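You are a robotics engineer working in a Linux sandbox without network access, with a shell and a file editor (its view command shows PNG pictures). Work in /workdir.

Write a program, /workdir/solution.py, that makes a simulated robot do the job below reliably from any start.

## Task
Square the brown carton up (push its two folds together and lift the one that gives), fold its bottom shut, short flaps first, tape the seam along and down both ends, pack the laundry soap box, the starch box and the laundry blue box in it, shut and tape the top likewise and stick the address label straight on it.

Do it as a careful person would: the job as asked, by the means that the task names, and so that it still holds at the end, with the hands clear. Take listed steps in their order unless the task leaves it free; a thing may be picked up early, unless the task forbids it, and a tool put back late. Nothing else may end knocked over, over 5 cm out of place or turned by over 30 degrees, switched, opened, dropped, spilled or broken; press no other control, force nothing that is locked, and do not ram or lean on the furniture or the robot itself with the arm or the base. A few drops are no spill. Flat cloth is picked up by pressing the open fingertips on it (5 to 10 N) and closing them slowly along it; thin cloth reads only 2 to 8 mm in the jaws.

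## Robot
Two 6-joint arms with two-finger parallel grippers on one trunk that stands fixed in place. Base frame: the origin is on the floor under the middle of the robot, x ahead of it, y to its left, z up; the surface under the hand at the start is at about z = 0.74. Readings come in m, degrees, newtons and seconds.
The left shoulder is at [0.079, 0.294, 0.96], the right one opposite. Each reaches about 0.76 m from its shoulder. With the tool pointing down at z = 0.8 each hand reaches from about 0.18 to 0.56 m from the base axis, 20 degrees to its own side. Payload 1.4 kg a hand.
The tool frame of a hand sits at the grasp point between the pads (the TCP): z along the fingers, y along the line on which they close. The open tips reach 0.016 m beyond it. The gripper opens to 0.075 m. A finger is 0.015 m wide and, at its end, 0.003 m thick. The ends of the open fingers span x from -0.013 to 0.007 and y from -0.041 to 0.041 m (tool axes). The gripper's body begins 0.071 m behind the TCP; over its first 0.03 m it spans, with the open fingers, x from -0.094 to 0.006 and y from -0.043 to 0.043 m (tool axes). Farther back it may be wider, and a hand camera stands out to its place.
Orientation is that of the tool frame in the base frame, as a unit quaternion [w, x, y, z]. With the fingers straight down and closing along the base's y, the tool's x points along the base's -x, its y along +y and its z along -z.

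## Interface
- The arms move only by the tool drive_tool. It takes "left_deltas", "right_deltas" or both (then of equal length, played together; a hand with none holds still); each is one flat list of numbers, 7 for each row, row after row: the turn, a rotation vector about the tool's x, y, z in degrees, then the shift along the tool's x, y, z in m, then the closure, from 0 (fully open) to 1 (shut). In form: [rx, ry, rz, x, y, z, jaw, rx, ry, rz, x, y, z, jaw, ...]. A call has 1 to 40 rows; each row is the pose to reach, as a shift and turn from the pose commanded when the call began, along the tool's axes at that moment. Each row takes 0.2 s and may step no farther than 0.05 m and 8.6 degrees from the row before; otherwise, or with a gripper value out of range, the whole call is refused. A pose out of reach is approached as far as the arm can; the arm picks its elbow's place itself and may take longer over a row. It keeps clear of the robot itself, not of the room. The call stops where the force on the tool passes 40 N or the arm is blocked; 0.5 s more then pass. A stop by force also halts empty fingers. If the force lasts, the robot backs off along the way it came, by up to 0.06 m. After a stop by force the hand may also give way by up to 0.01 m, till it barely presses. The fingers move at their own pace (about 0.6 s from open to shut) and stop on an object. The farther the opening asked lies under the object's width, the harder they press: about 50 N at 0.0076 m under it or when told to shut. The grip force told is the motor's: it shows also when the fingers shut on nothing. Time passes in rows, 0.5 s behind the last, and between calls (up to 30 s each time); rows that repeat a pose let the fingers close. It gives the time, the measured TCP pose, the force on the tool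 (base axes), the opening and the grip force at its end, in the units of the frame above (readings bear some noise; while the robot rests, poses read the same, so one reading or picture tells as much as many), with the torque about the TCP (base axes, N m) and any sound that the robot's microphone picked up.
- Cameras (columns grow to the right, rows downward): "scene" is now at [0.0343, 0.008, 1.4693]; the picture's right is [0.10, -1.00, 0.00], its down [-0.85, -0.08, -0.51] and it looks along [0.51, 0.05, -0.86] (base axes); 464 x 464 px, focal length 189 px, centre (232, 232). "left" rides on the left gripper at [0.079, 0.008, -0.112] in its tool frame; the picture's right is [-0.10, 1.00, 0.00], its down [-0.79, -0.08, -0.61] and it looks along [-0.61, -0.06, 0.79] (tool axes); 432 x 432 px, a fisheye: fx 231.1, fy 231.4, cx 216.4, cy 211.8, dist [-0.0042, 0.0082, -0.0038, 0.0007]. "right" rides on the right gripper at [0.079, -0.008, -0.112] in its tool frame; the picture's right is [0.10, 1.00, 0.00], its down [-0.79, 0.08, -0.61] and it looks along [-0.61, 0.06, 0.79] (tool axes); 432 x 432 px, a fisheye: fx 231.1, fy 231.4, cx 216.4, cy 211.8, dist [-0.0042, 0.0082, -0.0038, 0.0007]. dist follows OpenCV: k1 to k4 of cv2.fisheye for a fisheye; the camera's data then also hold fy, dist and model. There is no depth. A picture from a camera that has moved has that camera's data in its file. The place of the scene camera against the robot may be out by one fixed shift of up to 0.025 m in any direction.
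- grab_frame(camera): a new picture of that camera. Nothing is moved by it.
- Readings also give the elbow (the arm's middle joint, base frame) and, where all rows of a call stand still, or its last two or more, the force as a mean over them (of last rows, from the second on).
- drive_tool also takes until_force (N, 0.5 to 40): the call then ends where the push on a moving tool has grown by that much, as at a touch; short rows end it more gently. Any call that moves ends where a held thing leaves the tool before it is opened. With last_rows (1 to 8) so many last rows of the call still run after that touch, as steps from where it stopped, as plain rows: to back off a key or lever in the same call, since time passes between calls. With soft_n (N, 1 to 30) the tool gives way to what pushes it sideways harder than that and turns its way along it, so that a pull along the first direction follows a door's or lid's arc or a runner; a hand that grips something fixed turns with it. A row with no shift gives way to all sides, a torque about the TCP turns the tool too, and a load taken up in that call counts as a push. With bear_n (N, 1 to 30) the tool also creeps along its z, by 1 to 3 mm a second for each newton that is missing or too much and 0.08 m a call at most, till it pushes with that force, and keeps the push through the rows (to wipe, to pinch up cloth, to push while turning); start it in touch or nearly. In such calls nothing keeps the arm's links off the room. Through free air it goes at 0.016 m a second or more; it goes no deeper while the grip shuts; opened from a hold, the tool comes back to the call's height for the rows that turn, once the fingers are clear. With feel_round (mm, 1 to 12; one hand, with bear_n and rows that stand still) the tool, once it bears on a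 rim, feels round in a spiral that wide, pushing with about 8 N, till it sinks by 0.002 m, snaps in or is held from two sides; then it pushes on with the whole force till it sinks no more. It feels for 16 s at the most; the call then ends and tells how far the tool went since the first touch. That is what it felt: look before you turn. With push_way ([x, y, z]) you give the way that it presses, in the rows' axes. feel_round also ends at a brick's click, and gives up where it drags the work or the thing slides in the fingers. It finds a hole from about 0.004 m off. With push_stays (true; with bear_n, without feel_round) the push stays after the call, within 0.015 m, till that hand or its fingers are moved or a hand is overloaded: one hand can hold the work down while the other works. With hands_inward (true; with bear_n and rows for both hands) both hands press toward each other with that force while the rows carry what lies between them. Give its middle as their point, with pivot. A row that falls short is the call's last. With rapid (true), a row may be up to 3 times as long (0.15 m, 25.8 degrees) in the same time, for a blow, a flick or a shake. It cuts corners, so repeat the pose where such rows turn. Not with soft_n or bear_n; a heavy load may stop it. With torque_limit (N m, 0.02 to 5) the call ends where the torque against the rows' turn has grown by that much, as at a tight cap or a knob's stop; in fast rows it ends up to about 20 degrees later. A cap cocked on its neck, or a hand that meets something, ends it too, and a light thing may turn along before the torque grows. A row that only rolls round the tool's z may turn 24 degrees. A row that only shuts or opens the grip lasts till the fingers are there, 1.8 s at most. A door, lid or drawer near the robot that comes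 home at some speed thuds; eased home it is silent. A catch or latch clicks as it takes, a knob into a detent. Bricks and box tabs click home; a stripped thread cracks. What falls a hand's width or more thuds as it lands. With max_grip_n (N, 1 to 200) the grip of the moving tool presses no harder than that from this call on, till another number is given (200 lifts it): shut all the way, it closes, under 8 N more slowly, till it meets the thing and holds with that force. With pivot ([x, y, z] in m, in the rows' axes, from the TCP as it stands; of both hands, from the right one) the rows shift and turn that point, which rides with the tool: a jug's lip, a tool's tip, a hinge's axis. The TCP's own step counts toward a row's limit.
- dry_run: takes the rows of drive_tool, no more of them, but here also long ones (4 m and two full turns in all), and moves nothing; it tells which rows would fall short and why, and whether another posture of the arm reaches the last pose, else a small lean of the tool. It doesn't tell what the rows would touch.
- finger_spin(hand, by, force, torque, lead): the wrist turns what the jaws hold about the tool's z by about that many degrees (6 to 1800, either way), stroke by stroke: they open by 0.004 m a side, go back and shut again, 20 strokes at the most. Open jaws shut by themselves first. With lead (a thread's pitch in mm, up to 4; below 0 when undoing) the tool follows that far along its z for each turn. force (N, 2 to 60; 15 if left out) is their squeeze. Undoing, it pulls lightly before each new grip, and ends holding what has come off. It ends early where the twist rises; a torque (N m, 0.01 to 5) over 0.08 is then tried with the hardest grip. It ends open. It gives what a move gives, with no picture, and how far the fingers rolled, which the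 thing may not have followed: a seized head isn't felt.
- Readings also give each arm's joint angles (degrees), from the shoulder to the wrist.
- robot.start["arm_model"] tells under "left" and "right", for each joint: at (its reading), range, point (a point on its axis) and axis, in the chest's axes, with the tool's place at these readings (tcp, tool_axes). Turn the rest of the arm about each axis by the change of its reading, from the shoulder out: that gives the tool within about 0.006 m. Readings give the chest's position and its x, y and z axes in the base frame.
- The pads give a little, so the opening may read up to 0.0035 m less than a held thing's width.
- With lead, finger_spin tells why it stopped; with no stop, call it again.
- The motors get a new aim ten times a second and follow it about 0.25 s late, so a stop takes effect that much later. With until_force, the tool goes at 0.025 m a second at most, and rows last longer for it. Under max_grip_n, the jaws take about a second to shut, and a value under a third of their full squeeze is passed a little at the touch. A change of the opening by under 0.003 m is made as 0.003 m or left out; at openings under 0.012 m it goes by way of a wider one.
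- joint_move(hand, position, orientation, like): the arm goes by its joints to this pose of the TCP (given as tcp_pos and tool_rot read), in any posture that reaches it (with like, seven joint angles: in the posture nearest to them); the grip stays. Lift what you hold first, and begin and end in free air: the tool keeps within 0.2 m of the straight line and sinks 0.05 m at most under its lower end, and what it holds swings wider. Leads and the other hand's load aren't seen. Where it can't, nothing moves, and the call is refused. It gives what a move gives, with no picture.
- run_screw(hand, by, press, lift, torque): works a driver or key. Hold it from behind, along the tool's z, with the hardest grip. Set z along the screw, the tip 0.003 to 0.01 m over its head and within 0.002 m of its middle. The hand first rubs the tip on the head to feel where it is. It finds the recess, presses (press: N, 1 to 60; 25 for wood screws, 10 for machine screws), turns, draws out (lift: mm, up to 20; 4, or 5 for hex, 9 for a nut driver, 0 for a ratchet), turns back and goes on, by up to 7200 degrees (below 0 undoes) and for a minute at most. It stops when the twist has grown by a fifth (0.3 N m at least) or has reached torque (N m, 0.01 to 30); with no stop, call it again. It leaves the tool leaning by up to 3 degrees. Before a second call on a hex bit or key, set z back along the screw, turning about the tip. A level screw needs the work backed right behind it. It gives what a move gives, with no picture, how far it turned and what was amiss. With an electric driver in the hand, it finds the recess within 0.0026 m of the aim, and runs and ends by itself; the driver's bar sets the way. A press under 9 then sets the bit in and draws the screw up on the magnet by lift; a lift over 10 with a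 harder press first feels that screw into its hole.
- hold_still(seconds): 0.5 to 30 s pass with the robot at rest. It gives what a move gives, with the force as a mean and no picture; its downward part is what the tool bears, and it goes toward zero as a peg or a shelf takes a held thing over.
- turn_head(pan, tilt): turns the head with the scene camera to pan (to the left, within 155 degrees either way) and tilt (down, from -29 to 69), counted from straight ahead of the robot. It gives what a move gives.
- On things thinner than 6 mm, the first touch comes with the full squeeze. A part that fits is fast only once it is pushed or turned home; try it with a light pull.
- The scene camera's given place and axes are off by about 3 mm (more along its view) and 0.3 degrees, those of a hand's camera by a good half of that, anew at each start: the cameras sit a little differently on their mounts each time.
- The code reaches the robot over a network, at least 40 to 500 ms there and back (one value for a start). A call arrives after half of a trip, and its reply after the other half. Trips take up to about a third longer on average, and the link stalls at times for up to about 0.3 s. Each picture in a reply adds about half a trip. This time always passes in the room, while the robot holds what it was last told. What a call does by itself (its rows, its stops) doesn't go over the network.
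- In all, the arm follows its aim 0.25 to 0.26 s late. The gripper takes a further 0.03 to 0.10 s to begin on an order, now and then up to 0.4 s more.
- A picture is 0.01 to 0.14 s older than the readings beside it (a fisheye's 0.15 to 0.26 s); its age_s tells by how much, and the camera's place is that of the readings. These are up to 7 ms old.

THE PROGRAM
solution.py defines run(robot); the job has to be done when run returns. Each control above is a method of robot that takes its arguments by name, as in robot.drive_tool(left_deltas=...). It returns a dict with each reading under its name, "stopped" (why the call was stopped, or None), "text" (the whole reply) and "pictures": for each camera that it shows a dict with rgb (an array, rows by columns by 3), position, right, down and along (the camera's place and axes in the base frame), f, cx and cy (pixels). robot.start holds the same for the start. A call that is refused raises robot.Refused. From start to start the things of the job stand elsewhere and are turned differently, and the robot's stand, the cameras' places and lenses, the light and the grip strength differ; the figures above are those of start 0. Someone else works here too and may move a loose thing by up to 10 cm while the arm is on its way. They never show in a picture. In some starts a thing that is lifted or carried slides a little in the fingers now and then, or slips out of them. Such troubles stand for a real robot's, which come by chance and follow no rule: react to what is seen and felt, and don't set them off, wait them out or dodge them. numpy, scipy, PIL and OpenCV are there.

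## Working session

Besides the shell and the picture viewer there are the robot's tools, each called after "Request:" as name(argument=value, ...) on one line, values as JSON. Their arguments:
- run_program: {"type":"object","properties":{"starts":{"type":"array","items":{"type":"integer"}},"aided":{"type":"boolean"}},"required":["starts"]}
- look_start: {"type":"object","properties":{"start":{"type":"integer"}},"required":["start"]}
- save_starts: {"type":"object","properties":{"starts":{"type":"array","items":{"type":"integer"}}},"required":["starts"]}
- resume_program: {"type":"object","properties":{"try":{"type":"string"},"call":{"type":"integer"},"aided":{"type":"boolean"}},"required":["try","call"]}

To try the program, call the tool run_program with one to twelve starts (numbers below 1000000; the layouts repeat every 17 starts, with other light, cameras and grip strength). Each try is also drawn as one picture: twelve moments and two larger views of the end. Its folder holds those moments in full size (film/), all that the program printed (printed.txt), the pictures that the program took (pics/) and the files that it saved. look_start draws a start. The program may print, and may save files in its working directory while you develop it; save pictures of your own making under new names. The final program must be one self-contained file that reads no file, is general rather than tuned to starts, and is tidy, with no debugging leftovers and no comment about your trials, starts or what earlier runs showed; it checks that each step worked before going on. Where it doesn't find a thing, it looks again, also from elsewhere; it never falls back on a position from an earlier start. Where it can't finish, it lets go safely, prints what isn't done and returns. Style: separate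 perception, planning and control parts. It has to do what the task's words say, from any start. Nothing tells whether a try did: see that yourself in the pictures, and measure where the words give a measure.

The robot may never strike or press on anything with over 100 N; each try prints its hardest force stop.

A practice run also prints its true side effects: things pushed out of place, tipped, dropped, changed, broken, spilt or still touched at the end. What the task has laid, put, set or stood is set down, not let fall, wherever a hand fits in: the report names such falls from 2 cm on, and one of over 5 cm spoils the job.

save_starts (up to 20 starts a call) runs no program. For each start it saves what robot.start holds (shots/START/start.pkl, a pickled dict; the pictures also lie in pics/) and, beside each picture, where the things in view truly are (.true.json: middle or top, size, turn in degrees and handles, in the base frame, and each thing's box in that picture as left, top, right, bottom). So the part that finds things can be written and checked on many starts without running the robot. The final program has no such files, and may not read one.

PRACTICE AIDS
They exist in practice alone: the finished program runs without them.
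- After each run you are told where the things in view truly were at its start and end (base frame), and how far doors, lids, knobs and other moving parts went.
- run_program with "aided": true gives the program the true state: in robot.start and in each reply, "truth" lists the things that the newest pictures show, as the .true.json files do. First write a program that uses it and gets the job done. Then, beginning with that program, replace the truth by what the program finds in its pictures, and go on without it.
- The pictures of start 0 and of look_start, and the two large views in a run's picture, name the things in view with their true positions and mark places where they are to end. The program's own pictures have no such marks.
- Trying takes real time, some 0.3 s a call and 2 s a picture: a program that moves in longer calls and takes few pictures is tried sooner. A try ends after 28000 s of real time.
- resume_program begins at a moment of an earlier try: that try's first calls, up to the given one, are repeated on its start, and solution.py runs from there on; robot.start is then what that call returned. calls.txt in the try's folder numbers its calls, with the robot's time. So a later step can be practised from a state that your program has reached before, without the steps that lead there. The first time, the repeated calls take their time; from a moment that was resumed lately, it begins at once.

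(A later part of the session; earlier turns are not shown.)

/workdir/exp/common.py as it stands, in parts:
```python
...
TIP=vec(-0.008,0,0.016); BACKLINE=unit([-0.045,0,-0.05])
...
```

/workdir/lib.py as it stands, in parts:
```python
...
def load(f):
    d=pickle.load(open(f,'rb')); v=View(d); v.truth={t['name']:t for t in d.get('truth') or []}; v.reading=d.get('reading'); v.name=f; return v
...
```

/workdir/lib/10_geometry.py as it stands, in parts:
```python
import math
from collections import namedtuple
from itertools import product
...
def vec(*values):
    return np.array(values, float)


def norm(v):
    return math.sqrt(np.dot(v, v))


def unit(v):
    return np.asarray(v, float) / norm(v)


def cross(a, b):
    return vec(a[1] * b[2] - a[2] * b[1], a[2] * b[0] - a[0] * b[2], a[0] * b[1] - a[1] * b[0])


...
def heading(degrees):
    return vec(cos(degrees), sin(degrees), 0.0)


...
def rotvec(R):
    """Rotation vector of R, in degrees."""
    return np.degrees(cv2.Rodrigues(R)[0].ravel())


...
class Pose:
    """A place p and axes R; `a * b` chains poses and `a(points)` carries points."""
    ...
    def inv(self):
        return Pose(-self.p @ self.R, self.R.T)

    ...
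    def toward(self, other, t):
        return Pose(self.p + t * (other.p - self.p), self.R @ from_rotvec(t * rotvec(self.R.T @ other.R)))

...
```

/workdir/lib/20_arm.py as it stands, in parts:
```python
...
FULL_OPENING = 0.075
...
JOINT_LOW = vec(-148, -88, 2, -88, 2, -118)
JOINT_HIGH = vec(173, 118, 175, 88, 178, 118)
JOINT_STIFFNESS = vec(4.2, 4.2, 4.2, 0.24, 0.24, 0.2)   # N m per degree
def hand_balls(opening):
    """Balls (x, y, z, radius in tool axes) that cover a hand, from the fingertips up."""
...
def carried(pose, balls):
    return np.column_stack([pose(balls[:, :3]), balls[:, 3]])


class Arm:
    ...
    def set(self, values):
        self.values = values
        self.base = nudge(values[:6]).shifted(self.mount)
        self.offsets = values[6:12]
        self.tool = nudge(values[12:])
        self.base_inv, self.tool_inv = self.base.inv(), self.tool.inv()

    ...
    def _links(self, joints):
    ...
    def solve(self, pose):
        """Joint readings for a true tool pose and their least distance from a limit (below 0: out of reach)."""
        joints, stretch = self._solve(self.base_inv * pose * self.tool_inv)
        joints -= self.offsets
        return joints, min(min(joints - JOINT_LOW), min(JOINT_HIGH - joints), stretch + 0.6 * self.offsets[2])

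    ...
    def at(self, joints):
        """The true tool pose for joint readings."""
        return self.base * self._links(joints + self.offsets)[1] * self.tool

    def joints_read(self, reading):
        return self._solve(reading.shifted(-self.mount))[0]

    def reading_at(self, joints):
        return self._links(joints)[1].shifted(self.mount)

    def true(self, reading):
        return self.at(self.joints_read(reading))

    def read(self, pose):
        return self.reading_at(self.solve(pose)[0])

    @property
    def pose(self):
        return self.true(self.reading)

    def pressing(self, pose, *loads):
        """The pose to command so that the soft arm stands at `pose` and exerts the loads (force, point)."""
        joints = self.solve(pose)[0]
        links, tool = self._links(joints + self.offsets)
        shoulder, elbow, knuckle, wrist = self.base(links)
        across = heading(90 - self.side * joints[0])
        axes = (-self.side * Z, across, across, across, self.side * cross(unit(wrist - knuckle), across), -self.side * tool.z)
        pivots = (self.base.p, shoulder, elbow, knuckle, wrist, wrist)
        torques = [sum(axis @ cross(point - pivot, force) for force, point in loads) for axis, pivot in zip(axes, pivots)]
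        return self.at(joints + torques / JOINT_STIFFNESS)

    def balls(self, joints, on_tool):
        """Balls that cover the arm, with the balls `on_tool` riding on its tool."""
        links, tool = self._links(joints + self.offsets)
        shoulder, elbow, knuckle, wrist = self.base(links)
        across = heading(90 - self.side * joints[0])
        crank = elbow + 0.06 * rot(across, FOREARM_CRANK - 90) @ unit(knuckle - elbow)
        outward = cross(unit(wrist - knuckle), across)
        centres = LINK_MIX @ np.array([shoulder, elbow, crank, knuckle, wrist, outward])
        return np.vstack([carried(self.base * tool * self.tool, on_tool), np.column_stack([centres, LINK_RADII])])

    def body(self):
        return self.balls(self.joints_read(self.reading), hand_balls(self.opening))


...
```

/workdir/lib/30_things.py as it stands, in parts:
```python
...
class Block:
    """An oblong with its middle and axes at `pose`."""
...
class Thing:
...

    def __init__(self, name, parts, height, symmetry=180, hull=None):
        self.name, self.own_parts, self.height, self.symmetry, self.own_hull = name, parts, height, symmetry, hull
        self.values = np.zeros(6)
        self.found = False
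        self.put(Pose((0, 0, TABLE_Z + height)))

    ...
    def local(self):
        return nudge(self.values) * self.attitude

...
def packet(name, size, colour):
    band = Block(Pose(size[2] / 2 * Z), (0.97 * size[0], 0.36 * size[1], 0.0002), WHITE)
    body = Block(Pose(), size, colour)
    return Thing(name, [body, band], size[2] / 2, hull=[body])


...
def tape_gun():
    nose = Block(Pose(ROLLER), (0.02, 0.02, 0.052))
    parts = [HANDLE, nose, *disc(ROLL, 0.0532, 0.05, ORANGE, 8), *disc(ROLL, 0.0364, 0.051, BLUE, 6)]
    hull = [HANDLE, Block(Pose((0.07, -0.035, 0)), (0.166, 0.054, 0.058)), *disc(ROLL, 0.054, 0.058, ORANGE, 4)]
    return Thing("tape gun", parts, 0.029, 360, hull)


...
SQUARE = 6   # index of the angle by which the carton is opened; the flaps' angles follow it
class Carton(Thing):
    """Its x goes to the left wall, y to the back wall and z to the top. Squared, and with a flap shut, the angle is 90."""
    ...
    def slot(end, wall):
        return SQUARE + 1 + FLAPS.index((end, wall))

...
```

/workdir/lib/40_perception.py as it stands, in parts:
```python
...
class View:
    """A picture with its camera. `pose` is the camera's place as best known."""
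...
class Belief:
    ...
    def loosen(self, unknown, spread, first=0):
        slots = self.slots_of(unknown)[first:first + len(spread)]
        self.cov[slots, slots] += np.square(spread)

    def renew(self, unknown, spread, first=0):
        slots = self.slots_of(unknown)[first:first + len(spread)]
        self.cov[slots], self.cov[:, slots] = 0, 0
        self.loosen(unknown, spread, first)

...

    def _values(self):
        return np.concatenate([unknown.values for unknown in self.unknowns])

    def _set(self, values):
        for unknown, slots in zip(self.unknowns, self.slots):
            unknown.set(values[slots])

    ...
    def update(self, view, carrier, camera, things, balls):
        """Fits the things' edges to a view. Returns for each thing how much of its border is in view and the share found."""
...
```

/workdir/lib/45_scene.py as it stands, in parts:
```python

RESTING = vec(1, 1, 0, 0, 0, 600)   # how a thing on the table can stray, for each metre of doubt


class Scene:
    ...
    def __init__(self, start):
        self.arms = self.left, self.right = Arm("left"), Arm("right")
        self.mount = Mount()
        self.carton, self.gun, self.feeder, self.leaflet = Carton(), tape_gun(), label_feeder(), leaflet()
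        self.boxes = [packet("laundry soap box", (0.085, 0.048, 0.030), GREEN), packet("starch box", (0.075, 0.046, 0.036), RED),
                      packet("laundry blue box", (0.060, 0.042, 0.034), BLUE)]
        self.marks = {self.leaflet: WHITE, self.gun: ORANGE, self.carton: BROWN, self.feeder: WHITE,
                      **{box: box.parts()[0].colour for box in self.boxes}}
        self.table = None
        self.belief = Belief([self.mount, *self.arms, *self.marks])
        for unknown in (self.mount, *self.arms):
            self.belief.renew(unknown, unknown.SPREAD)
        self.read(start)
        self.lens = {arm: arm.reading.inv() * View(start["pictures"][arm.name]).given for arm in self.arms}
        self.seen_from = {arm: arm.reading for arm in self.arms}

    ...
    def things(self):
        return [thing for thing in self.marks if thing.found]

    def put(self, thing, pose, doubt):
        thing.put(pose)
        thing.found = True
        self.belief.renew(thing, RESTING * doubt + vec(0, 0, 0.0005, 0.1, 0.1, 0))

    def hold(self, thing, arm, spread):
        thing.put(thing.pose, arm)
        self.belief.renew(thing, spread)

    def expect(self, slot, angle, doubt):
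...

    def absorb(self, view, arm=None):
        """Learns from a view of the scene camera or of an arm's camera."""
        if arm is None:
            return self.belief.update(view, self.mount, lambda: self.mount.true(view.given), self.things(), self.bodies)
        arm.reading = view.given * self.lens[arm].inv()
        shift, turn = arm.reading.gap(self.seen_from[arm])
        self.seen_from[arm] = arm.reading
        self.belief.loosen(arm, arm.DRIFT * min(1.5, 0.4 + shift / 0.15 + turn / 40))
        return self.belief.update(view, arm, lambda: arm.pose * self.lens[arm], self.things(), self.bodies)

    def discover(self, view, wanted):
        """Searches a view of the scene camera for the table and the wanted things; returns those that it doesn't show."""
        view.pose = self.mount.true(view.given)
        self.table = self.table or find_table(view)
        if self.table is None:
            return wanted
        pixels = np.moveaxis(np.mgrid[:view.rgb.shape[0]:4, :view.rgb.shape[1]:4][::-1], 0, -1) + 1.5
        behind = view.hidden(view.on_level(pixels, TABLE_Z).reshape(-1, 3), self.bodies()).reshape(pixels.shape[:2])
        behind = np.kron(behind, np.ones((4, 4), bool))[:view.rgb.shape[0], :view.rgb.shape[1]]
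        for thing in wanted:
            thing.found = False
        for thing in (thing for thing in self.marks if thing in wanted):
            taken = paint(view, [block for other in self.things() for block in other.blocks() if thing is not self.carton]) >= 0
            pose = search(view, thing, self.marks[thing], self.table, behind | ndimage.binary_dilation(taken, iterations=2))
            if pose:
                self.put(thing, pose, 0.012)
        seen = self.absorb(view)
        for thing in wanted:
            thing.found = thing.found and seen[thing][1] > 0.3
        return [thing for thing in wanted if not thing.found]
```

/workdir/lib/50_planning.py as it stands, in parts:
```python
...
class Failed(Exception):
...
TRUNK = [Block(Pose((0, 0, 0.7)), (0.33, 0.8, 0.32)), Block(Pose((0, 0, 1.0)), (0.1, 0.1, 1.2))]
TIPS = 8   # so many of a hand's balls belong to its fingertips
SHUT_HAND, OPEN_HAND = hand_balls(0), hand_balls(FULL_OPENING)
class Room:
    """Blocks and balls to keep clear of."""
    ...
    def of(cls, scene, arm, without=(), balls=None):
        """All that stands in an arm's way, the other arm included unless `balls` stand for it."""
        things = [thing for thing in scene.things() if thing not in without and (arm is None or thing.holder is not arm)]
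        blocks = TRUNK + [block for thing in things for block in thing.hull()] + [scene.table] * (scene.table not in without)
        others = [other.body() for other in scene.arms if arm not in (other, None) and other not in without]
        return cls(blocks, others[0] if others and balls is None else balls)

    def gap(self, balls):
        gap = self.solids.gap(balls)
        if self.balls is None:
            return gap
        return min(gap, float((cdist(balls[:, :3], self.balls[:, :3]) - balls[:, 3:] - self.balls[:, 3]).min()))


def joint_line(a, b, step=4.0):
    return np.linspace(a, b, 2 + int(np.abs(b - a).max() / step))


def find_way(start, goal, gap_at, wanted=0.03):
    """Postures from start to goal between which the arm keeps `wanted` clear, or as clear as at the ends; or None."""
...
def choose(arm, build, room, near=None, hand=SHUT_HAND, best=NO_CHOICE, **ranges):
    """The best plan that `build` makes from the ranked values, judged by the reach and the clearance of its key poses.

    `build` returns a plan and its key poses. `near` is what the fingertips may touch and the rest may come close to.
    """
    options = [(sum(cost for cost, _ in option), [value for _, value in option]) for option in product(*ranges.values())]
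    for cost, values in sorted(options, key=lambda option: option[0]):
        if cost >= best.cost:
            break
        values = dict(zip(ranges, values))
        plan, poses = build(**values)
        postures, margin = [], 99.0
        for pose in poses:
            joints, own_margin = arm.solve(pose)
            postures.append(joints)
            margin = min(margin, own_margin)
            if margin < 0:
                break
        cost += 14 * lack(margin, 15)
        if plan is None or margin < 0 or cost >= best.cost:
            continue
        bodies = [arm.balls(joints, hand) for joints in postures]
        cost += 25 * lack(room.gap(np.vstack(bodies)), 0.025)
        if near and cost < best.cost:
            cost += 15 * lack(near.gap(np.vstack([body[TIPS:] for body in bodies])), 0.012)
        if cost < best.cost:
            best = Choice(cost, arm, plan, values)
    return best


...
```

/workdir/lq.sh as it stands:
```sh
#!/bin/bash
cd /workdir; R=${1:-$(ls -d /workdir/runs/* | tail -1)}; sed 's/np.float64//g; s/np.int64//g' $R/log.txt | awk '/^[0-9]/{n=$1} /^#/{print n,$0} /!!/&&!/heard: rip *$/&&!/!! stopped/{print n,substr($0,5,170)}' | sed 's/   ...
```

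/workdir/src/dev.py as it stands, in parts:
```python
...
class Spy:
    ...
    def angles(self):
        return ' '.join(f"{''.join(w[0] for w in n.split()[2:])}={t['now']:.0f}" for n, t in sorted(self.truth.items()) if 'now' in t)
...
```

```bash
cd /workdir; for i in 7 8 9 10 11; do echo "--- e$i"; cat exp/e$i.py; done; W=170 bash lq.sh runs/010_start0 | head -40; ls runs | tr '\n' ' ' | cut -c1-1200
```

```text
--- e7
def run(robot):
    S=Spy(robot); A=Arms(S)
    A.look('left'); A.look('right')
    L=A.aim['left'].shifted(-0.005*Y); R=A.aim['right']
    for h in (0.003,0.005,0.007,0.009):
        A.follow({'left':[L,L,L],'right':[R.shifted(-0.012*Y),R.shifted(-0.012*Y+h*Z),R.shifted(h*Z)]},speed=0.04)
        S.say('h',h); A.look('right')
        for F,up in ((6,0.002),(12,0.008),(20,0.012),(27,0.012),(34,0.012)):
            d=unit(vec(0,0.34,-up))
            A.follow({'left':[pressing('left',L.shifted(-0.0001*F*Y),-F*d-2*Z)],'right':[pressing('right',R.shifted((h+up)*Z+0.0001*F*Y),F*d)]},speed=0.04,spin=10)
            S.say(F,S.fine(),S.truth['brown carton back wall']['centre'])
            if S.truth['brown carton left wall']['now']>4: A.look('scene'); return
        A.look('right')
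        A.follow({'left':[L],'right':[R.shifted(h*Z)]},speed=0.08)
--- e8
def main(S,A,K):
    A.look('left'); A.look('right')
    L=A.aim['left'].shifted(-0.005*Y); R=A.aim['right']
    h=0.005
    A.follow({'left':[L,L,L],'right':[R.shifted(-0.012*Y),R.shifted(-0.012*Y+h*Z),R.shifted(h*Z)]},speed=0.04)
    for F,up in ((6,0.002),(12,0.008),(20,0.012),(27,0.012),(30,0.016),(30,0.022)):
        d=unit(vec(0,0.34,-up))
        A.follow({'left':[pressing('left',L.shifted(-0.0001*F*Y),-F*d-2*Z)],'right':[pressing('right',R.shifted((h+up)*Z+0.0001*F*Y),F*d)]},speed=0.04,spin=10)
        S.say(F,S.fine(),S.where())
        if S.truth['brown carton left wall']['now']>4: break
    else: return
    R0=R.shifted(h*Z); K.update(L=L,R0=R0)
    for th,F in ((12,22),(20,15),(30,10),(45,7),(60,5),(75,4),(90,4)):
        t=np.radians(th); at=vec(0,0.14*(1-np.cos(t)),0.14*np.sin(t))
        d=unit(vec(0,0.34,0)-at)
        A.follow({'left':[pressing('left',L.shifted(-0.0001*F*Y),-F*d*Y-2*Z)],'right':[pressing('right',R0.shifted(at+(0.0001*F+0.002)*Y),F*d)]},speed=0.04,spin=10)
        S.say(th,S.fine(),S.where())
        if th in (30,60,90): A.look('scene'); A.look('right')
    A.shift('right',vec(0,-0.06,0.02),speed=0.04); S.say(S.fine(),S.where()); A.wait(3); S.say(S.fine()); A.look('scene')
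--- e9
def main(S,A,K):
    L,R0=K['L'],K['R0']
    def arc(th,F):
        t=np.radians(th); at=vec(0,0.14*(1-np.cos(t)),0.14*np.sin(t))
        return pressing('right',R0.shifted(at-0.003*Y),F)
    A.move('right',arc(92,vec(0,3,-8)),speed=0.04,spin=10); S.say(S.fine(),S.where())
    A.move('left',L.shifted(vec(0,0.01,0.01)),L.shifted(vec(0,0.05,0.05)),L.shifted(vec(-0.05,0.15,0.2)),speed=0.08); S.say(S.fine(),S.where())
    for th,F in ((100,vec(0,2,-8)),(110,vec(0,1,-7)),(120,vec(0,0,-6)),(130,vec(0,0,-5)),(140,vec(0,0,-4))):
        A.move('right',arc(th,F),speed=0.06,spin=10); S.say(th,S.fine(),S.where())
    A.look('scene'); A.look('right')
    A.move('right',*[arc(th,vec(0,0,-2)) for th in (130,120,110,100)],arc(90,0*Z),arc(90,0*Z).shifted(vec(0,-0.05,0.03)),speed=0.06); S.say(S.fine(),S.where()); A.wait(3); S.say(S.fine()); A.look('scene')
--- e10
def main(S,A,K):
    P=[Pose((0.40,-0.47,0.88),DOWN),Pose((0.55,-0.46,0.87),rot(Y,-12)@DOWN),Pose((0.63,-0.45,0.86),rot(Y,-30)@rot(Z,-90)@DOWN),
       Pose((0.61,-0.36,0.85),rot(Y,-30)@rot(X,-25)@rot(Z,-90)@DOWN),Pose((0.63,-0.42,0.86),rot(Y,-30)@rot(Z,70)@DOWN),Pose((0.60,-0.52,0.83),rot(Y,-35)@rot(X,20)@rot(Z,70)@DOWN),Pose((0.45,-0.50,0.88),rot(Y,-10)@rot(Z,70)@DOWN)]
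    A.grip('right',OPEN)
    for p in P:
        S.say(reach_margin('right',p))
        if reach_margin('right',p)<1: continue
        A.move('right',p,speed=0.2); A.wait(0.5); A.look('right')
    A.move('right',Pose((0.35,-0.4,1.0),DOWN)); A.look('scene')
--- e11
def main(S,A,K):
    L,R0=K['L'],K['R0']; d=vec(-0.03,-0.09,0)
    def arc(th,F):
        t=np.radians(th); at=vec(0,0.14*(1-np.cos(t)),0.14*np.sin(t))
        return pressing('right',R0.shifted(at-0.003*Y+d),F)
    A.shift('left',0.012*Z); A.follow({h:[A.goal(h).shifted(d)] for h in HANDS},speed=0.06); S.say(S.fine(),S.where())
    A.move('right',arc(92,vec(0,3,-8)),speed=0.04,spin=10); S.say(S.fine(),S.where())
    L=L.shifted(d+0.012*Z)
    A.move('left',L.shifted(vec(0,0.01,0.01)),L.shifted(vec(0,0.04,0.07)),L.shifted(vec(-0.05,0.15,0.2)),speed=0.08); S.say(S.fine(),S.where())
    A.move('right',*[arc(th,F) for th,F in ((100,vec(0,2,-8)),(110,vec(0,1,-7)),(120,vec(0,0,-6)),(130,vec(0,0,-5)),(136,vec(0,0,-4)))],speed=0.06,spin=10); S.say(S.fine(),S.where())
    A.move('right',*[arc(th,vec(0,0,-2)) for th in (130,120,110,100)],arc(90,0*Z),arc(90,0*Z).shifted(vec(0,-0.05,0.05)),speed=0.06); A.look('scene'); S.say(S.fine(),S.where())
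    cal0(A)
    c,u,ax=tube(S); u=unit(u*[1,1,0])
    turn(S,A,c,u,0.074,0.119,off=0.01*Z)
26 # 6 bbf=0.0 btf=0.0 bw=178.0 fbf=0.0 lbf=0.0 ltf=0.0 lw=2.0 rbf=-0.0 rw=2.0 [0.445 -0.086 0.742] yaw=-87.0 tilt=0
27 # 12 bbf=0.0 btf=0.0 bw=178.0 fbf=0.0 lbf=0.0 ltf=0.0 lw=2.0 rbf=-0.0 rw=2.0 [0.446 -0.086 0.744] yaw=-87.0 tilt=1
28 # 20 bbf=0.0 btf=0.0 bw=178.0 fbf=0.0 lbf=0.0 ltf=0.0 lw=2.0 rbf=-0.0 rw=2.0 [0.446 -0.087 0.745] yaw=-87.0 tilt=2
29 # 27 bbf=0.0 btf=0.0 bw=173.4 fbf=0.1 lbf=0.0 ltf=0.0 lw=6.6 rbf=-0.0 rw=6.6 [0.447 -0.087 0.742] yaw=-87.0 tilt=0
30 # 12 bbf=0.0 btf=0.0 bw=167.3 fbf=0.1 lbf=0.0 ltf=0.0 lw=12.7 rbf=-0.0 rw=12.7 [0.447 -0.087 0.742] yaw=-86.0 tilt=0
31 # 20 bbf=0.0 btf=0.0 bw=160.1 fbf=0.1 lbf=0.0 ltf=0.0 lw=19.9 rbf=-0.0 rw=19.9 [0.447 -0.087 0.742] yaw=-86.0 tilt=0
32 # 30 bbf=0.0 btf=0.0 bw=149.8 fbf=0.1 lbf=0.0 ltf=0.0 lw=30.2 rbf=-0.0 rw=30.2 [0.447 -0.087 0.742] yaw=-86.0 tilt=0
35 # 45 bbf=0.0 btf=0.0 bw=133.6 fbf=0.1 lbf=0.0 ltf=0.0 lw=46.4 rbf=-0.0 rw=46.4 [0.447 -0.088 0.742] yaw=-86.0 tilt=0
36 # 60 bbf=0.0 btf=0.0 bw=116.8 fbf=0.1 lbf=0.0 ltf=0.0 lw=63.2 rbf=-0.0 rw=63.2 [0.447 -0.087 0.742] yaw=-86.0 tilt=0
39 # 75 bbf=0.0 btf=0.0 bw=100.9 fbf=0.1 ftf=0.0 lbf=0.0 ltf=0.0 lw=79.1 rbf=-0.0 rtf=-0.0 rw=79.1 [0.446 -0.088 0.742] yaw=-87.0 tilt=0
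40 # 90 bbf=0.0 btf=0.0 bw=86.2 fbf=0.1 ftf=0.2 lbf=0.0 ltf=0.0 lw=93.8 rbf=-0.0 rtf=-0.0 rw=93.8 [0.446 -0.089 0.743] yaw=-87.0 tilt=1
43 # bbf=0.0 btf=0.0 bw=141.5 fbf=0.2 ftf=0.2 lbf=0.0 ltf=0.0 lw=38.5 rbf=-0.0 rtf=-0.0 rw=38.5 [0.444 -0.092 0.742] yaw=-88.0 tilt=0
44 # bbf=0.0 btf=0.0 bw=141.5 fbf=0.2 ftf=0.2 lbf=0.0 ltf=0.0 lw=38.5 rbf=-0.0 rtf=-0.0 rw=38.5
002_start12 003_start12 004_start12 005_start0 006_start0 006_start12 006_start9 007_start0 008_start0 009_start0 010_start0 011_start0 012_start0 013_start0 014_start0 015_start0 016_start0 017_start0 018_start0 019_start0 020_start0 021_start0 022_start0 023_start0 024_start0 025_start0 026_start0 027_start0 028_start0 029_start0 030_start0 031_start0 032_start0 033_start0 034_start0 035_start0 036_start0 037_start0 038_start0 039_start0 040_start0 041_start0 042_start0 043_start0 044_start0 045_start0 046_start0 047_start0 048_start0 049_start0 050_start0 051_start0 052_start0 053_start0 054_start0 055_start0 056_start0 057_start0 058_start0 059_start0 060_start0 060_start1 060_start10 060_start11 060_start2 060_start3 060_start4 060_start5 060_start6 060_start7 060_start8 060_start9 
```

```bash
cd /workdir; cat exp/e5.py exp/e6.py; for r in 008 009; do echo $r; W=150 bash lq.sh runs/${r}_start0 | sed 's/[lrbf][bt]f=[-0-9.]* //g' | head -24; done; sed -n 1,60p runs/010_start0/log.txt | cut -c1-170 | head -36
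```

```text
def run(robot):
    S=Spy(robot); A=Arms(S)
    for i in range(4):
        A.shift('left',-0.005*Y,speed=0.02); A.look('left'); S.say(S.angles())
    R1=A.aim['right']
    def arc(a): return R1.shifted(vec(0,0.003+0.135*(1-np.cos(np.radians(a))),0.135*np.sin(np.radians(a))))
    for a0,a1 in [(0,10),(10,30),(30,60),(60,90)]:
        A.move('right',*[arc(a) for a in np.linspace(a0,a1,6)[1:]],speed=0.05)
        A.look('scene'); S.say(S.angles())
    A.look('left');A.look('right')
    A.move('right',*[arc(a).shifted(-0.02*Y) for a in np.linspace(90,40,6)[1:]],speed=0.08)
    A.look('scene'); S.say(S.angles())
    A.wait(3)
    A.look('scene'); S.say(S.angles())
def run(robot):
    S=Spy(robot); A=Arms(S)
    A.look('left'); A.look('right')
    L=A.aim['left'].shifted(-0.005*Y); R=A.aim['right']
    for h in (0.0,0.003,0.005,0.007):
        A.follow({'left':[L],'right':[R.shifted(-0.012*Y),R.shifted(-0.012*Y+h*Z),R.shifted(h*Z)]}|{'left':[L,L,L]},speed=0.04)
        S.say('h',h)
        for d in (0.012,0.024,0.036):
            A.follow({'left':[L.shifted(-d*Y)],'right':[R.shifted(h*Z+d*Y)]},speed=0.02)
            S.say(S.fine()); stiff(S,A,'left'); stiff(S,A,'right')
        A.look('right')
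        A.follow({'left':[L],'right':[R.shifted(h*Z)]},speed=0.05)
008
3 # h 0.0
4 # bw=178.0 lw=2.0 rw=2.0
4 # K left [-0.45 -0.31 0.13 1.77 1.62 -0.77] [-3.12 -2.42 0.65 0.94 0.25 -0.17]
4 # K right [-0.54 -0.59 -0.07 0.24 2.33 -0.61] [-4.7 -3.28 -1.99 -0.19 1.11 -0.25]
5 # bw=178.0 lw=2.0 rw=2.0
5 # K left [-0.97 -0.79 0.0 4.2 2.69 -1.5] [-5.7 -5.35 0.35 1.49 0.54 -0.3]
5 # K right [-0.97 -1.06 -0.26 0.66 4.8 -1.2] [-7.61 -7.35 -4.05 -0.21 1.51 -0.38]
6 # bw=178.0 lw=2.0 rw=2.0
6 # K left [-1.34 -1.22 -0.2 6.63 4.37 -1.97] [-8.13 -8.31 -0.51 1.81 0.91 -0.32]
6 # K right [-1.42 -1.39 -0.43 1.44 7.32 -1.91] [-9.78 -9.28 -4.1 0.4 2.08 -0.47]
9 # h 0.003
10 # bw=178.0 lw=2.0 rw=2.0
10 # K left [-0.45 -0.41 0.13 1.47 1.92 -0.47] [-3.48 -2.3 0.38 0.72 0.48 -0.2]
10 # K right [-0.34 -0.32 -0.15 -0.26 2.83 -0.71] [-4.3 -2.76 -1.78 -0.27 1.07 -0.27]
11 # bw=178.0 lw=2.0 rw=2.0
11 # K left [-0.97 -0.79 0.0 3.9 3.09 -1.5] [-6.22 -5.73 -0.2 1.2 0.7 -0.36]
11 # K right [-0.87 -0.67 -0.34 0.36 5.1 -1.4] [-6.56 -5.2 -3.01 -0.26 1.56 -0.4]
12 # bw=178.0 lw=2.0 rw=2.0
12 # K left [-1.34 -1.22 -0.1 5.73 4.97 -1.77] [-8.4 -8.79 -1.1 1.49 0.99 -0.32]
12 # K right [-1.32 -1.2 -0.31 0.62 7.62 -2.01] [-8.85 -7.75 -3.84 0.03 2.05 -0.45]
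15 # h 0.005
16 # bw=178.0 lw=2.0 rw=2.0
16 # K left [-0.45 -0.41 0.13 1.27 2.12 -0.57] [-3.07 -2.21 0.52 0.78 0.36 -0.18]
16 # K right [-0.34 -0.11 -0.13 -0.79 2.83 -1.01] [-3.54 -1.9 -2.18 -0.89 1.06 -0.33]
009
3 # h 0.003
5 # 6 bw=178.0 lw=2.0 rw=2.0 [0.454 -0.226 0.752]
6 # 12 bw=178.0 lw=2.0 rw=2.0 [0.455 -0.226 0.757]
7 # 20 bw=178.0 lw=2.0 rw=2.0 [0.455 -0.226 0.763]
8 # 27 bw=178.0 lw=2.0 rw=2.0 [0.456 -0.226 0.764]
9 # 34 bw=178.0 lw=2.0 rw=2.0 [0.458 -0.226 0.765]
12 # h 0.005
14 # 6 bw=178.0 lw=2.0 rw=2.0 [0.459 -0.226 0.751]
15 # 12 bw=178.0 lw=2.0 rw=2.0 [0.46 -0.226 0.755]
16 # 20 bw=178.0 lw=2.0 rw=2.0 [0.46 -0.226 0.758]
17 # 27 bw=172.9 lw=7.1 rw=7.1 [0.462 -0.226 0.763]
23 grab_frame {'camera': 'left'} t=None stop=None
24 grab_frame {'camera': 'right'} t=None stop=None
25 drive_tool {'left_deltas': 5, 'right_deltas': 5} t=27.1 stop=None
     L p=[0.4187, 0.0133, 0.7644] F=[-2.6, 3.2, 1.4] o=0.0
     R p=[0.4294, -0.3367, 0.7536] F=[0.7, -2.4, -1.0] o=0.0
26 drive_tool {'left_deltas': 3, 'right_deltas': 3} t=28.5 stop=None
     L p=[0.4167, 0.0127, 0.7638] F=[0.3, 7.0, 2.5] o=0.0
     R p=[0.4298, -0.3333, 0.7553] F=[0.7, -8.3, -2.7] o=0.0
# 6 bbf=0.0 btf=0.0 bw=178.0 fbf=0.0 lbf=0.0 ltf=0.0 lw=2.0 rbf=-0.0 rw=2.0 [0.445, -0.086, 0.742] yaw=-87.0 tilt=0
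27 drive_tool {'left_deltas': 3, 'right_deltas': 3} t=29.9 stop=None
     L p=[0.4163, 0.0106, 0.7651] F=[-0.5, 12.9, 3.8] o=0.0
     R p=[0.4316, -0.3313, 0.7612] F=[1.5, -13.5, -1.7] o=0.0
# 12 bbf=0.0 btf=0.0 bw=178.0 fbf=0.0 lbf=0.0 ltf=0.0 lw=2.0 rbf=-0.0 rw=2.0 [0.446, -0.086, 0.744] yaw=-87.0 tilt=1
28 drive_tool {'left_deltas': 4, 'right_deltas': 4} t=31.5 stop=None
     L p=[0.4168, 0.0079, 0.7669] F=[1.4, 20.5, 4.0] o=0.0
     R p=[0.4319, -0.3285, 0.7655] F=[1.1, -22.3, -0.8] o=0.0
# 20 bbf=0.0 btf=0.0 bw=178.0 fbf=0.0 lbf=0.0 ltf=0.0 lw=2.0 rbf=-0.0 rw=2.0 [0.446, -0.087, 0.745] yaw=-87.0 tilt=2
29 drive_tool {'left_deltas': 3, 'right_deltas': 3} t=32.9 stop=None
     L p=[0.4183, 0.0043, 0.7688] F=[-2.1, 28.6, 10.0] o=0.0
     R p=[0.4332, -0.3259, 0.7663] F=[-0.7, -25.5, 1.6] o=0.0
# 27 bbf=0.0 btf=0.0 bw=173.4 fbf=0.1 lbf=0.0 ltf=0.0 lw=6.6 rbf=-0.0 rw=6.6 [0.447, -0.087, 0.742] yaw=-87.0 tilt=0
30 drive_tool {'left_deltas': 3, 'right_deltas': 3} t=34.2 stop=None
     L p=[0.4182, 0.0062, 0.7687] F=[-1.7, 24.2, 10.3] o=0.0
     R p=[0.4352, -0.3254, 0.7808] F=[0.3, -21.3, 1.1] o=0.0
# 12 bbf=0.0 btf=0.0 bw=167.3 fbf=0.1 lbf=0.0 ltf=0.0 lw=12.7 rbf=-0.0 rw=12.7 [0.447, -0.087, 0.742] yaw=-86.0 tilt=0
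31 drive_tool {'left_deltas': 3, 'right_deltas': 3} t=35.6 stop=None
     L p=[0.4186, 0.0085, 0.7679] F=[0.2, 15.7, 8.0] o=0.0
     R p=[0.4347, -0.3231, 0.8004] F=[3.3, -16.3, 2.1] o=0.0
# 20 bbf=0.0 btf=0.0 bw=160.1 fbf=0.1 lbf=0.0 ltf=0.0 lw=19.9 rbf=-0.0 rw=19.9 [0.447, -0.087, 0.742] yaw=-86.0 tilt=0
32 drive_tool {'left_deltas': 3, 'right_deltas': 3} t=36.9 stop=None
     L p=[0.4186, 0.0099, 0.7671] F=[-3.6, 16.2, 10.5] o=0.0
     R p=[0.4342, -0.3135, 0.8225] F=[-0.1, -11.1, 3.1] o=0.0
# 30 bbf=0.0 btf=0.0 bw=149.8 fbf=0.1 lbf=0.0 ltf=0.0 lw=30.2 rbf=-0.0 rw=30.2 [0.447, -0.087, 0.742] yaw=-86.0 tilt=0
33 grab_frame {'camera': 'scene'} t=None stop=None
34 grab_frame {'camera': 'right'} t=None stop=None
35 drive_tool {'left_deltas': 4, 'right_deltas': 4} t=39.2 stop=None
```

```bash
cd /workdir; grep -h '!!' runs/0[1-5]*/log.txt | sed 's/[-0-9.]\+/N/g' | cut -c1-260 | sort | uniq -c | sort -rn | head -24; python3 - <<'E'
import pickle
s=pickle.load(open('/workdir/shots/0/start.pkl','rb')); print([k for k in s]); print(s['text'][:300])
E
```

```text
     16      !! heard: rip
     13      !! left hand out of reach, approached as far as the arm can: row N (row N: the arm would meet the robot's body; short by N m and N degrees)
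      9      !! stopped in row N (left hand): the force on the tool changed by as much as was asked; the commanded pose now lies on the row's line, as far along as the tool got
      8      !! right hand out of reach, approached as far as the arm can: row N (row N: joint N at its end (N is at the shoulder); short by N m and N degrees)
      5      !! stops so far: N, the hardest at N N
      4      !! stops so far: N | stopped in row N (left hand): the arm was blocked (forearm on the other arm); the commanded pose is now the measured one
      4      !! stopped in row N (right hand): the force on the tool changed by as much as was asked; the commanded pose now lies on the row's line, as far along as the tool got
      2      !! stops so far: N
      1      !! stops so far: N, the hardest at N N | stopped in row N (right hand): the force on the tool passed its limit at N N (the readings are from after the stop); the commanded pose is now the measured one
      1      !! stops so far: N, the hardest at N N | stopped in row N (left hand): the force on the tool passed its limit at N N (the readings are from after the stop); the commanded pose is now the measured one
      1      !! stops so far: N | stopped in row N (left hand): the arm was blocked (arm near the other arm); the commanded pose is now the measured one
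      1      !! right hand out of reach, approached as far as the arm can: row N (row N: the arm would meet the other arm; short by N m and N degrees) | heard: rip
      1      !! left hand out of reach, approached as far as the arm can: row N (row N: the arm would meet the robot's body; short by N m and N degrees) | stopped in row N (left hand): the force on the tool changed by as much as was asked; the commanded pose now lies 
      1      !! left hand out of reach, approached as far as the arm can: row N (row N: the arm would meet the other arm; short by N m and N degrees) | the right forearm leant on something, up to N N | stops so far: N
      1      !! left hand out of reach, approached as far as the arm can: row N (row N: the arm would meet the other arm; short by N m and N degrees) | the left forearm leant on something, up to N N
      1      !! left hand out of reach, approached as far as the arm can: row N (row N: joint N at its end (N is at the shoulder); short by N m and N degrees)
      1      !! heard: snap, rip, snap
      1      !! heard: snap
['stopped', 'text', 'time_s', 'left_tcp_pos', 'left_tool_rot', 'left_force', 'left_wrist_torque', 'left_opening', 'left_grip_force', 'left_joint angles', 'left_elbow', 'right_tcp_pos', 'right_tool_rot', 'right_force', 'right_wrist_torque', 'right_opening', 'right_grip_force', 'right_joint angles', 'right_elbow', 'chest position', 'chest axes', 'head pan, tilt', 'pictures', 'arm_model']
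time_s: 0.0
left_tcp_pos: [0.3468, 0.1898, 0.9557]
left_tool_rot: [0.003, 0.002, 1.0, -0.003]
left_force: [0.0, 0.1, -0.3]
left_wrist_torque: [0.04, 0.0, -0.01]
left_opening: 0.0749
left_grip_force: 0.1
left_joint angles: [18.3, 16.6, 0.0, 91.0, 72.0, 89.8, 18.1]
left_elbow: [0.151, 0.2701, 1.2129]
```

```bash
cd /workdir; python3 - <<'E'
import re
def sub(f,a,b,n=1):
    s=open(f).read(); assert s.count(a)>=1,(f,a); open(f,'w').write(s.replace(a,b) if n==0 else s.replace(a,b,n))
f='lib/20_arm.py'
s=open(f).read(); i=s.index('    def pressing('); j=s.index('    def balls(')
s=s[:i]+'''    def give(self, joints, loads):
        """How far the command must lie beyond the joints for the soft arm to exert the loads (force, point)."""
        links, tool = self._links(joints + self.offsets)
        shoulder, elbow, knuckle, wrist = self.base(links)
        across = heading(90 - self.side * joints[0])
        axes = (-self.side * Z, across, across, across, self.side * cross(unit(wrist - knuckle), across), -self.side * tool.z)
        pivots = (self.base.p, shoulder, elbow, knuckle, wrist, wrist)
        return [sum(axis @ cross(point - pivot, force) for force, point in loads) for axis, pivot in zip(axes, pivots)] / JOINT_STIFFNESS

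'''+s[j:]
s=s.replace('''    def read(self, pose):
        return self.reading_at(self.solve(pose)[0])

''','')
s=s.replace('''    def true(self, reading):
        return self.at(self.joints_read(reading))

''','').replace('''    @property
    def pose(self):
        return self.true(self.reading)
''','''    @property
    def joints(self):
        return self.joints_read(self.reading)

    @property
    def pose(self):
        return self.at(self.joints)
''').replace("self.balls(self.joints_read(self.reading), hand","self.balls(self.joints, hand")
open(f,'w').write(s)
f='lib/30_things.py'
sub(f,'''symmetry=180, hull=None):
        self.name, self.own_parts, self.height, self.symmetry, self.own_hull = name, parts, height, symmetry, hull
''','''symmetry=180, hull=None, weight=0.0):
        self.name, self.own_parts, self.own_hull = name, parts, hull
        self.height, self.symmetry, self.weight = height, symmetry, weight
''')
sub(f,'hull=[body])','hull=[body], weight=1.0)')
sub(f,'0.029, 360, hull)','0.029, 360, hull, 5.3)')
f='lib/40_perception.py'
sub(f,'''    def _values(self):
''','''    def snapshot(self):
        return self._values(), self.cov.copy()

    def restore(self, snapshot):
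        self._set(snapshot[0].copy())
        self.cov = snapshot[1].copy()

    def _values(self):
''')
f='lib/45_scene.py'
sub(f,'''        self.table = None
''','''        self.table = None
        self.doubted = set()
''')
s=open(f).read(); i=s.index('    def absorb('); j=s.index('    def discover(')
s=s[:i]+'''    def absorb(self, view, arm=None):
        """Learns from a view of the scene camera or of an arm's camera, but not from things that are not where they should be.

        Returns for each thing how much of its border is in view and the share of it that was found.
        """
        if arm:
            arm.reading = view.given * self.lens[arm].inv()
        for moved in (other for other in self.arms if other is arm or self.held_by(other)):
            shift, turn = moved.reading.gap(self.seen_from[moved])
            self.seen_from[moved] = moved.reading
            self.belief.loosen(moved, moved.DRIFT * min(1.5, 0.4 + shift / 0.15 + turn / 40))

        def learn(things):
            return self.belief.update(view, arm or self.mount, lambda: arm.pose * self.lens[arm] if arm else self.mount.true(view.given), things, self.bodies)

        before, seen = self.belief.snapshot(), learn(self.things())
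        strays = {thing for thing, (count, share) in seen.items() if count >= 20 and share < 0.3}
        self.doubted = strays | {thing for thing in self.doubted if seen.get(thing, (0,))[0] < 20}
        if strays:
            self.belief.restore(before)
            if len(strays) < len(seen):
                seen.update(learn([thing for thing in seen if thing not in strays]))
        return seen

    def imagine(self, pose, angles):
        """The same scene with a squared carton at `pose` whose flaps {(end, wall): angle} are folded."""
        scene, carton = copy.copy(self), Carton()
        carton.put(pose)
        carton.found, carton.values[SQUARE] = True, 90
        for flap, angle in angles.items():
            carton.values[carton.slot(*flap)] = angle
        scene.carton, scene.marks = carton, {carton if thing is self.carton else thing: colour for thing, colour in self.marks.items()}
        return scene

'''+s[j:]
s=s.replace('''    def put(self, thing, pose, doubt):
        thing.put(pose)
        thing.found = True
''','''    def held_by(self, arm):
        return [thing for thing in self.marks if thing.holder is arm]

    def put(self, thing, pose, doubt):
        thing.put(pose)
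        thing.found = True
        self.doubted.discard(thing)
''').replace('''    def hold(self, thing, arm, spread):
        thing.put(thing.pose, arm)
        self.belief.renew(thing, spread)
''','''    def hold(self, thing, arm):
        thing.put(thing.pose, arm)
        self.belief.renew(thing, GRIPPED)
''').replace('''for each metre of doubt
''','''for each metre of doubt
GRIPPED = vec(0.003, 0.004, 0.002, 1.5, 4, 3)   # how a thing can sit in a hand, in the tool's axes
''')
open(f,'w').write(s)
sub('lib/10_geometry.py','import math\n','import copy\nimport math\nimport re\n')
f='lib/50_planning.py'
sub(f,'body[TIPS:] for body','body[TIPS:len(hand)] for body')
sub(f,'and the rest may come close to','and the rest of the hand may come close to')
sub(f,'''+ [scene.table] * (scene.table not in without)''','''+ [scene.table or UNSEEN] * (scene.table not in without)''')
sub(f,'TIPS = 8 ','UNSEEN = Block(Pose((0.6, 0, 0.7)), (0.9, 2, 0.28))   # kept clear of until the table has been looked at\nTIPS = 8 ')
E
cat > lib/60_control.py <<'E'


# ============================================================================
# Control
# ============================================================================

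ROW_TIME, MAX_ROWS = 0.2, 40
FULL_GRIP = 200
Stop = namedtuple("Stop", "pose opening loads", defaults=(None, ()))


class Hands:
    """Takes the hands through true poses, allowing for their soft joints, and takes the pictures."""

    def __init__(self, robot, scene):
        self.robot, self.scene = robot, scene
        self.aim = {arm: arm.reading for arm in scene.arms}   # the commanded pose
        self.jaw = {arm: arm.opening for arm in scene.arms}
        self.trim = {arm: np.zeros(6) for arm in scene.arms}   # by how much the joints come to rest short of the command
        self.give = {arm: np.zeros(6) for arm in scene.arms}   # the part of the command that bears loads
        self.heard = ""

    def call(self, name, **arguments):
        try:
            reply = getattr(self.robot, name)(**arguments)
        except self.robot.Refused as refusal:
            raise Failed(f"{name} was refused: {refusal}") from refusal
        if "left_tcp_pos" in reply:
            self.scene.read(reply)
        self.heard = " ".join(re.findall(r"heard: (.*)", reply["text"]))
        return reply

    def picture(self, arm=None):
        camera = arm.name if arm else "scene"
        return View(self.call("grab_frame", camera=camera)["pictures"][camera])

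    def look(self, arm=None):
        return self.scene.absorb(self.picture(arm), arm)

    def wait(self, seconds):
        self.call("hold_still", seconds=seconds)

    def play(self, rows, **options):
        """Plays rows {arm: [(commanded pose, opening), ...]}."""
        for first in range(0, len(next(iter(rows.values()))), MAX_ROWS):
            deltas = {}
            for arm, steps in rows.items():
                back, steps = self.aim[arm].inv(), steps[first:first + MAX_ROWS]
                table = [(*rotvec(back.R @ pose.R), *back(pose.p), np.clip(1 - opening / FULL_OPENING, 0, 1)) for pose, opening in steps]
                deltas[arm.name + "_deltas"] = np.round(table, 5).ravel().tolist()
            reply = self.call("drive_tool", **deltas, **options)
            short = any(float(shift) > 0.008 or float(turn) > 4 for shift, turn in re.findall(r"short by ([\d.]+) m and ([\d.]+) deg", reply["text"]))
            for arm, steps in rows.items():
                self.aim[arm], self.jaw[arm] = steps[first:first + MAX_ROWS][-1]
                if reply["stopped"] or short:
                    self.aim[arm], self.trim[arm], self.give[arm] = arm.reading, np.zeros(6), np.zeros(6)
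            if reply["stopped"] or short:
                raise Failed(f"a move was stopped: {reply['stopped'] or 'out of reach'}")

    def command(self, arm, stop):
        """The joints to command for a stop."""
        joints = arm.solve(stop.pose)[0]
        weights = [(thing.weight * Z, stop.pose(thing.local.p)) for thing in self.scene.held_by(arm)]
        self.give[arm] = arm.give(joints, [*stop.loads, *weights])
        return np.clip(joints + self.give[arm] + self.trim[arm], JOINT_LOW + 0.5, JOINT_HIGH - 0.5)

    def follow(self, paths, speed=0.08, spin=30.0, **options):
        """Moves hands together along {arm: [pose or Stop, ...]}, in straight pieces."""
        rows = {arm: [(self.aim[arm], self.jaw[arm])] for arm in paths}
        for stops in zip(*paths.values()):
            stops = {arm: stop if isinstance(stop, Stop) else Stop(stop) for arm, stop in zip(paths, stops)}
            goals = {arm: arm.reading_at(self.command(arm, stop)) for arm, stop in stops.items()}
            shift, turn = np.max([rows[arm][-1][0].gap(goals[arm]) for arm in paths], axis=0)
            count = max(1, math.ceil(max(shift / speed, turn / spin) / ROW_TIME))
            for arm, stop in stops.items():
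                pose, opening = rows[arm][-1]
                change = 0.0 if stop.opening is None else stop.opening - opening
                rows[arm] += [(pose.toward(goals[arm], t), opening + t * change) for t in np.arange(1, count + 1) / count]
        self.play({arm: steps[1:] + steps[-1:] for arm, steps in rows.items()}, **options)

    def move(self, arm, *stops, **options):
        self.follow({arm: stops}, **options)

    def grip(self, arm, opening, force=FULL_GRIP):
        self.play({arm: [(self.aim[arm], opening)]}, max_grip_n=force)

    def rest(self, arm):
        """In free air: learns by how much the arm has stopped short."""
        self.trim[arm] = arm.joints_read(self.aim[arm]) - arm.joints - self.give[arm]

    def settle(self, poses, tolerance=0.0015):
        """In free air: brings the hands' fingertips to {arm: pose} exactly."""
        for _ in range(3):
            for arm in poses:
                self.rest(arm)
            paths = {arm: [pose] for arm, pose in poses.items() if norm(arm.pose(TIP) - pose(TIP)) > tolerance}
            if not paths:
                return
            self.follow(paths)

    def travel(self, arm, pose, opening=None, without=()):
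        """Takes a hand to a pose through free air."""
        opening = self.jaw[arm] if opening is None else opening
        loads = [carried(thing.local, thing.balls()) for thing in self.scene.held_by(arm)]
        hand = np.vstack([hand_balls(arm.opening), *(loads or [hand_balls(opening)])])
        room = Room.of(self.scene, arm, without)
        goal, margin = arm.solve(pose)
        way = margin > -3 and room.gap(arm.balls(goal, hand)) > -0.012 and find_way(arm.joints, goal, lambda joints: room.gap(arm.balls(joints, hand)))
        if not way:
            raise Failed(f"the {arm.name} hand finds no clear way")
        postures = np.vstack([way[0], *(joint_line(a, b, 2.0)[1:] for a, b in zip(way, way[1:]))])
        postures += np.linspace(arm.joints_read(self.aim[arm]) - way[0], self.command(arm, Stop(pose)) - goal, len(postures))
        poses = [arm.reading_at(joints) for joints in postures]
        elapsed = np.cumsum([0] + [max(np.divide(a.gap(b), (0.23, 40))) + 1e-6 for a, b in zip(poses, poses[1:])])
        progress = np.linspace(0, 1, 2 + int(elapsed[-1] / ROW_TIME))[1:]
        postures = np.column_stack([np.interp(progress * elapsed[-1], elapsed, column) for column in postures.T])
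        rows = [(arm.reading_at(joints), self.jaw[arm] + t * (opening - self.jaw[arm])) for joints, t in zip(postures, progress)]
        self.play({arm: rows + rows[-1:]})
        self.rest(arm)
E
grep -n "pressing\|\.true(\|\.read(" lib/*.py | grep -v mount.true
```

```text
lib/45_scene.py:23:        self.read(start)
lib/60_control.py:29:            self.scene.read(reply)
```

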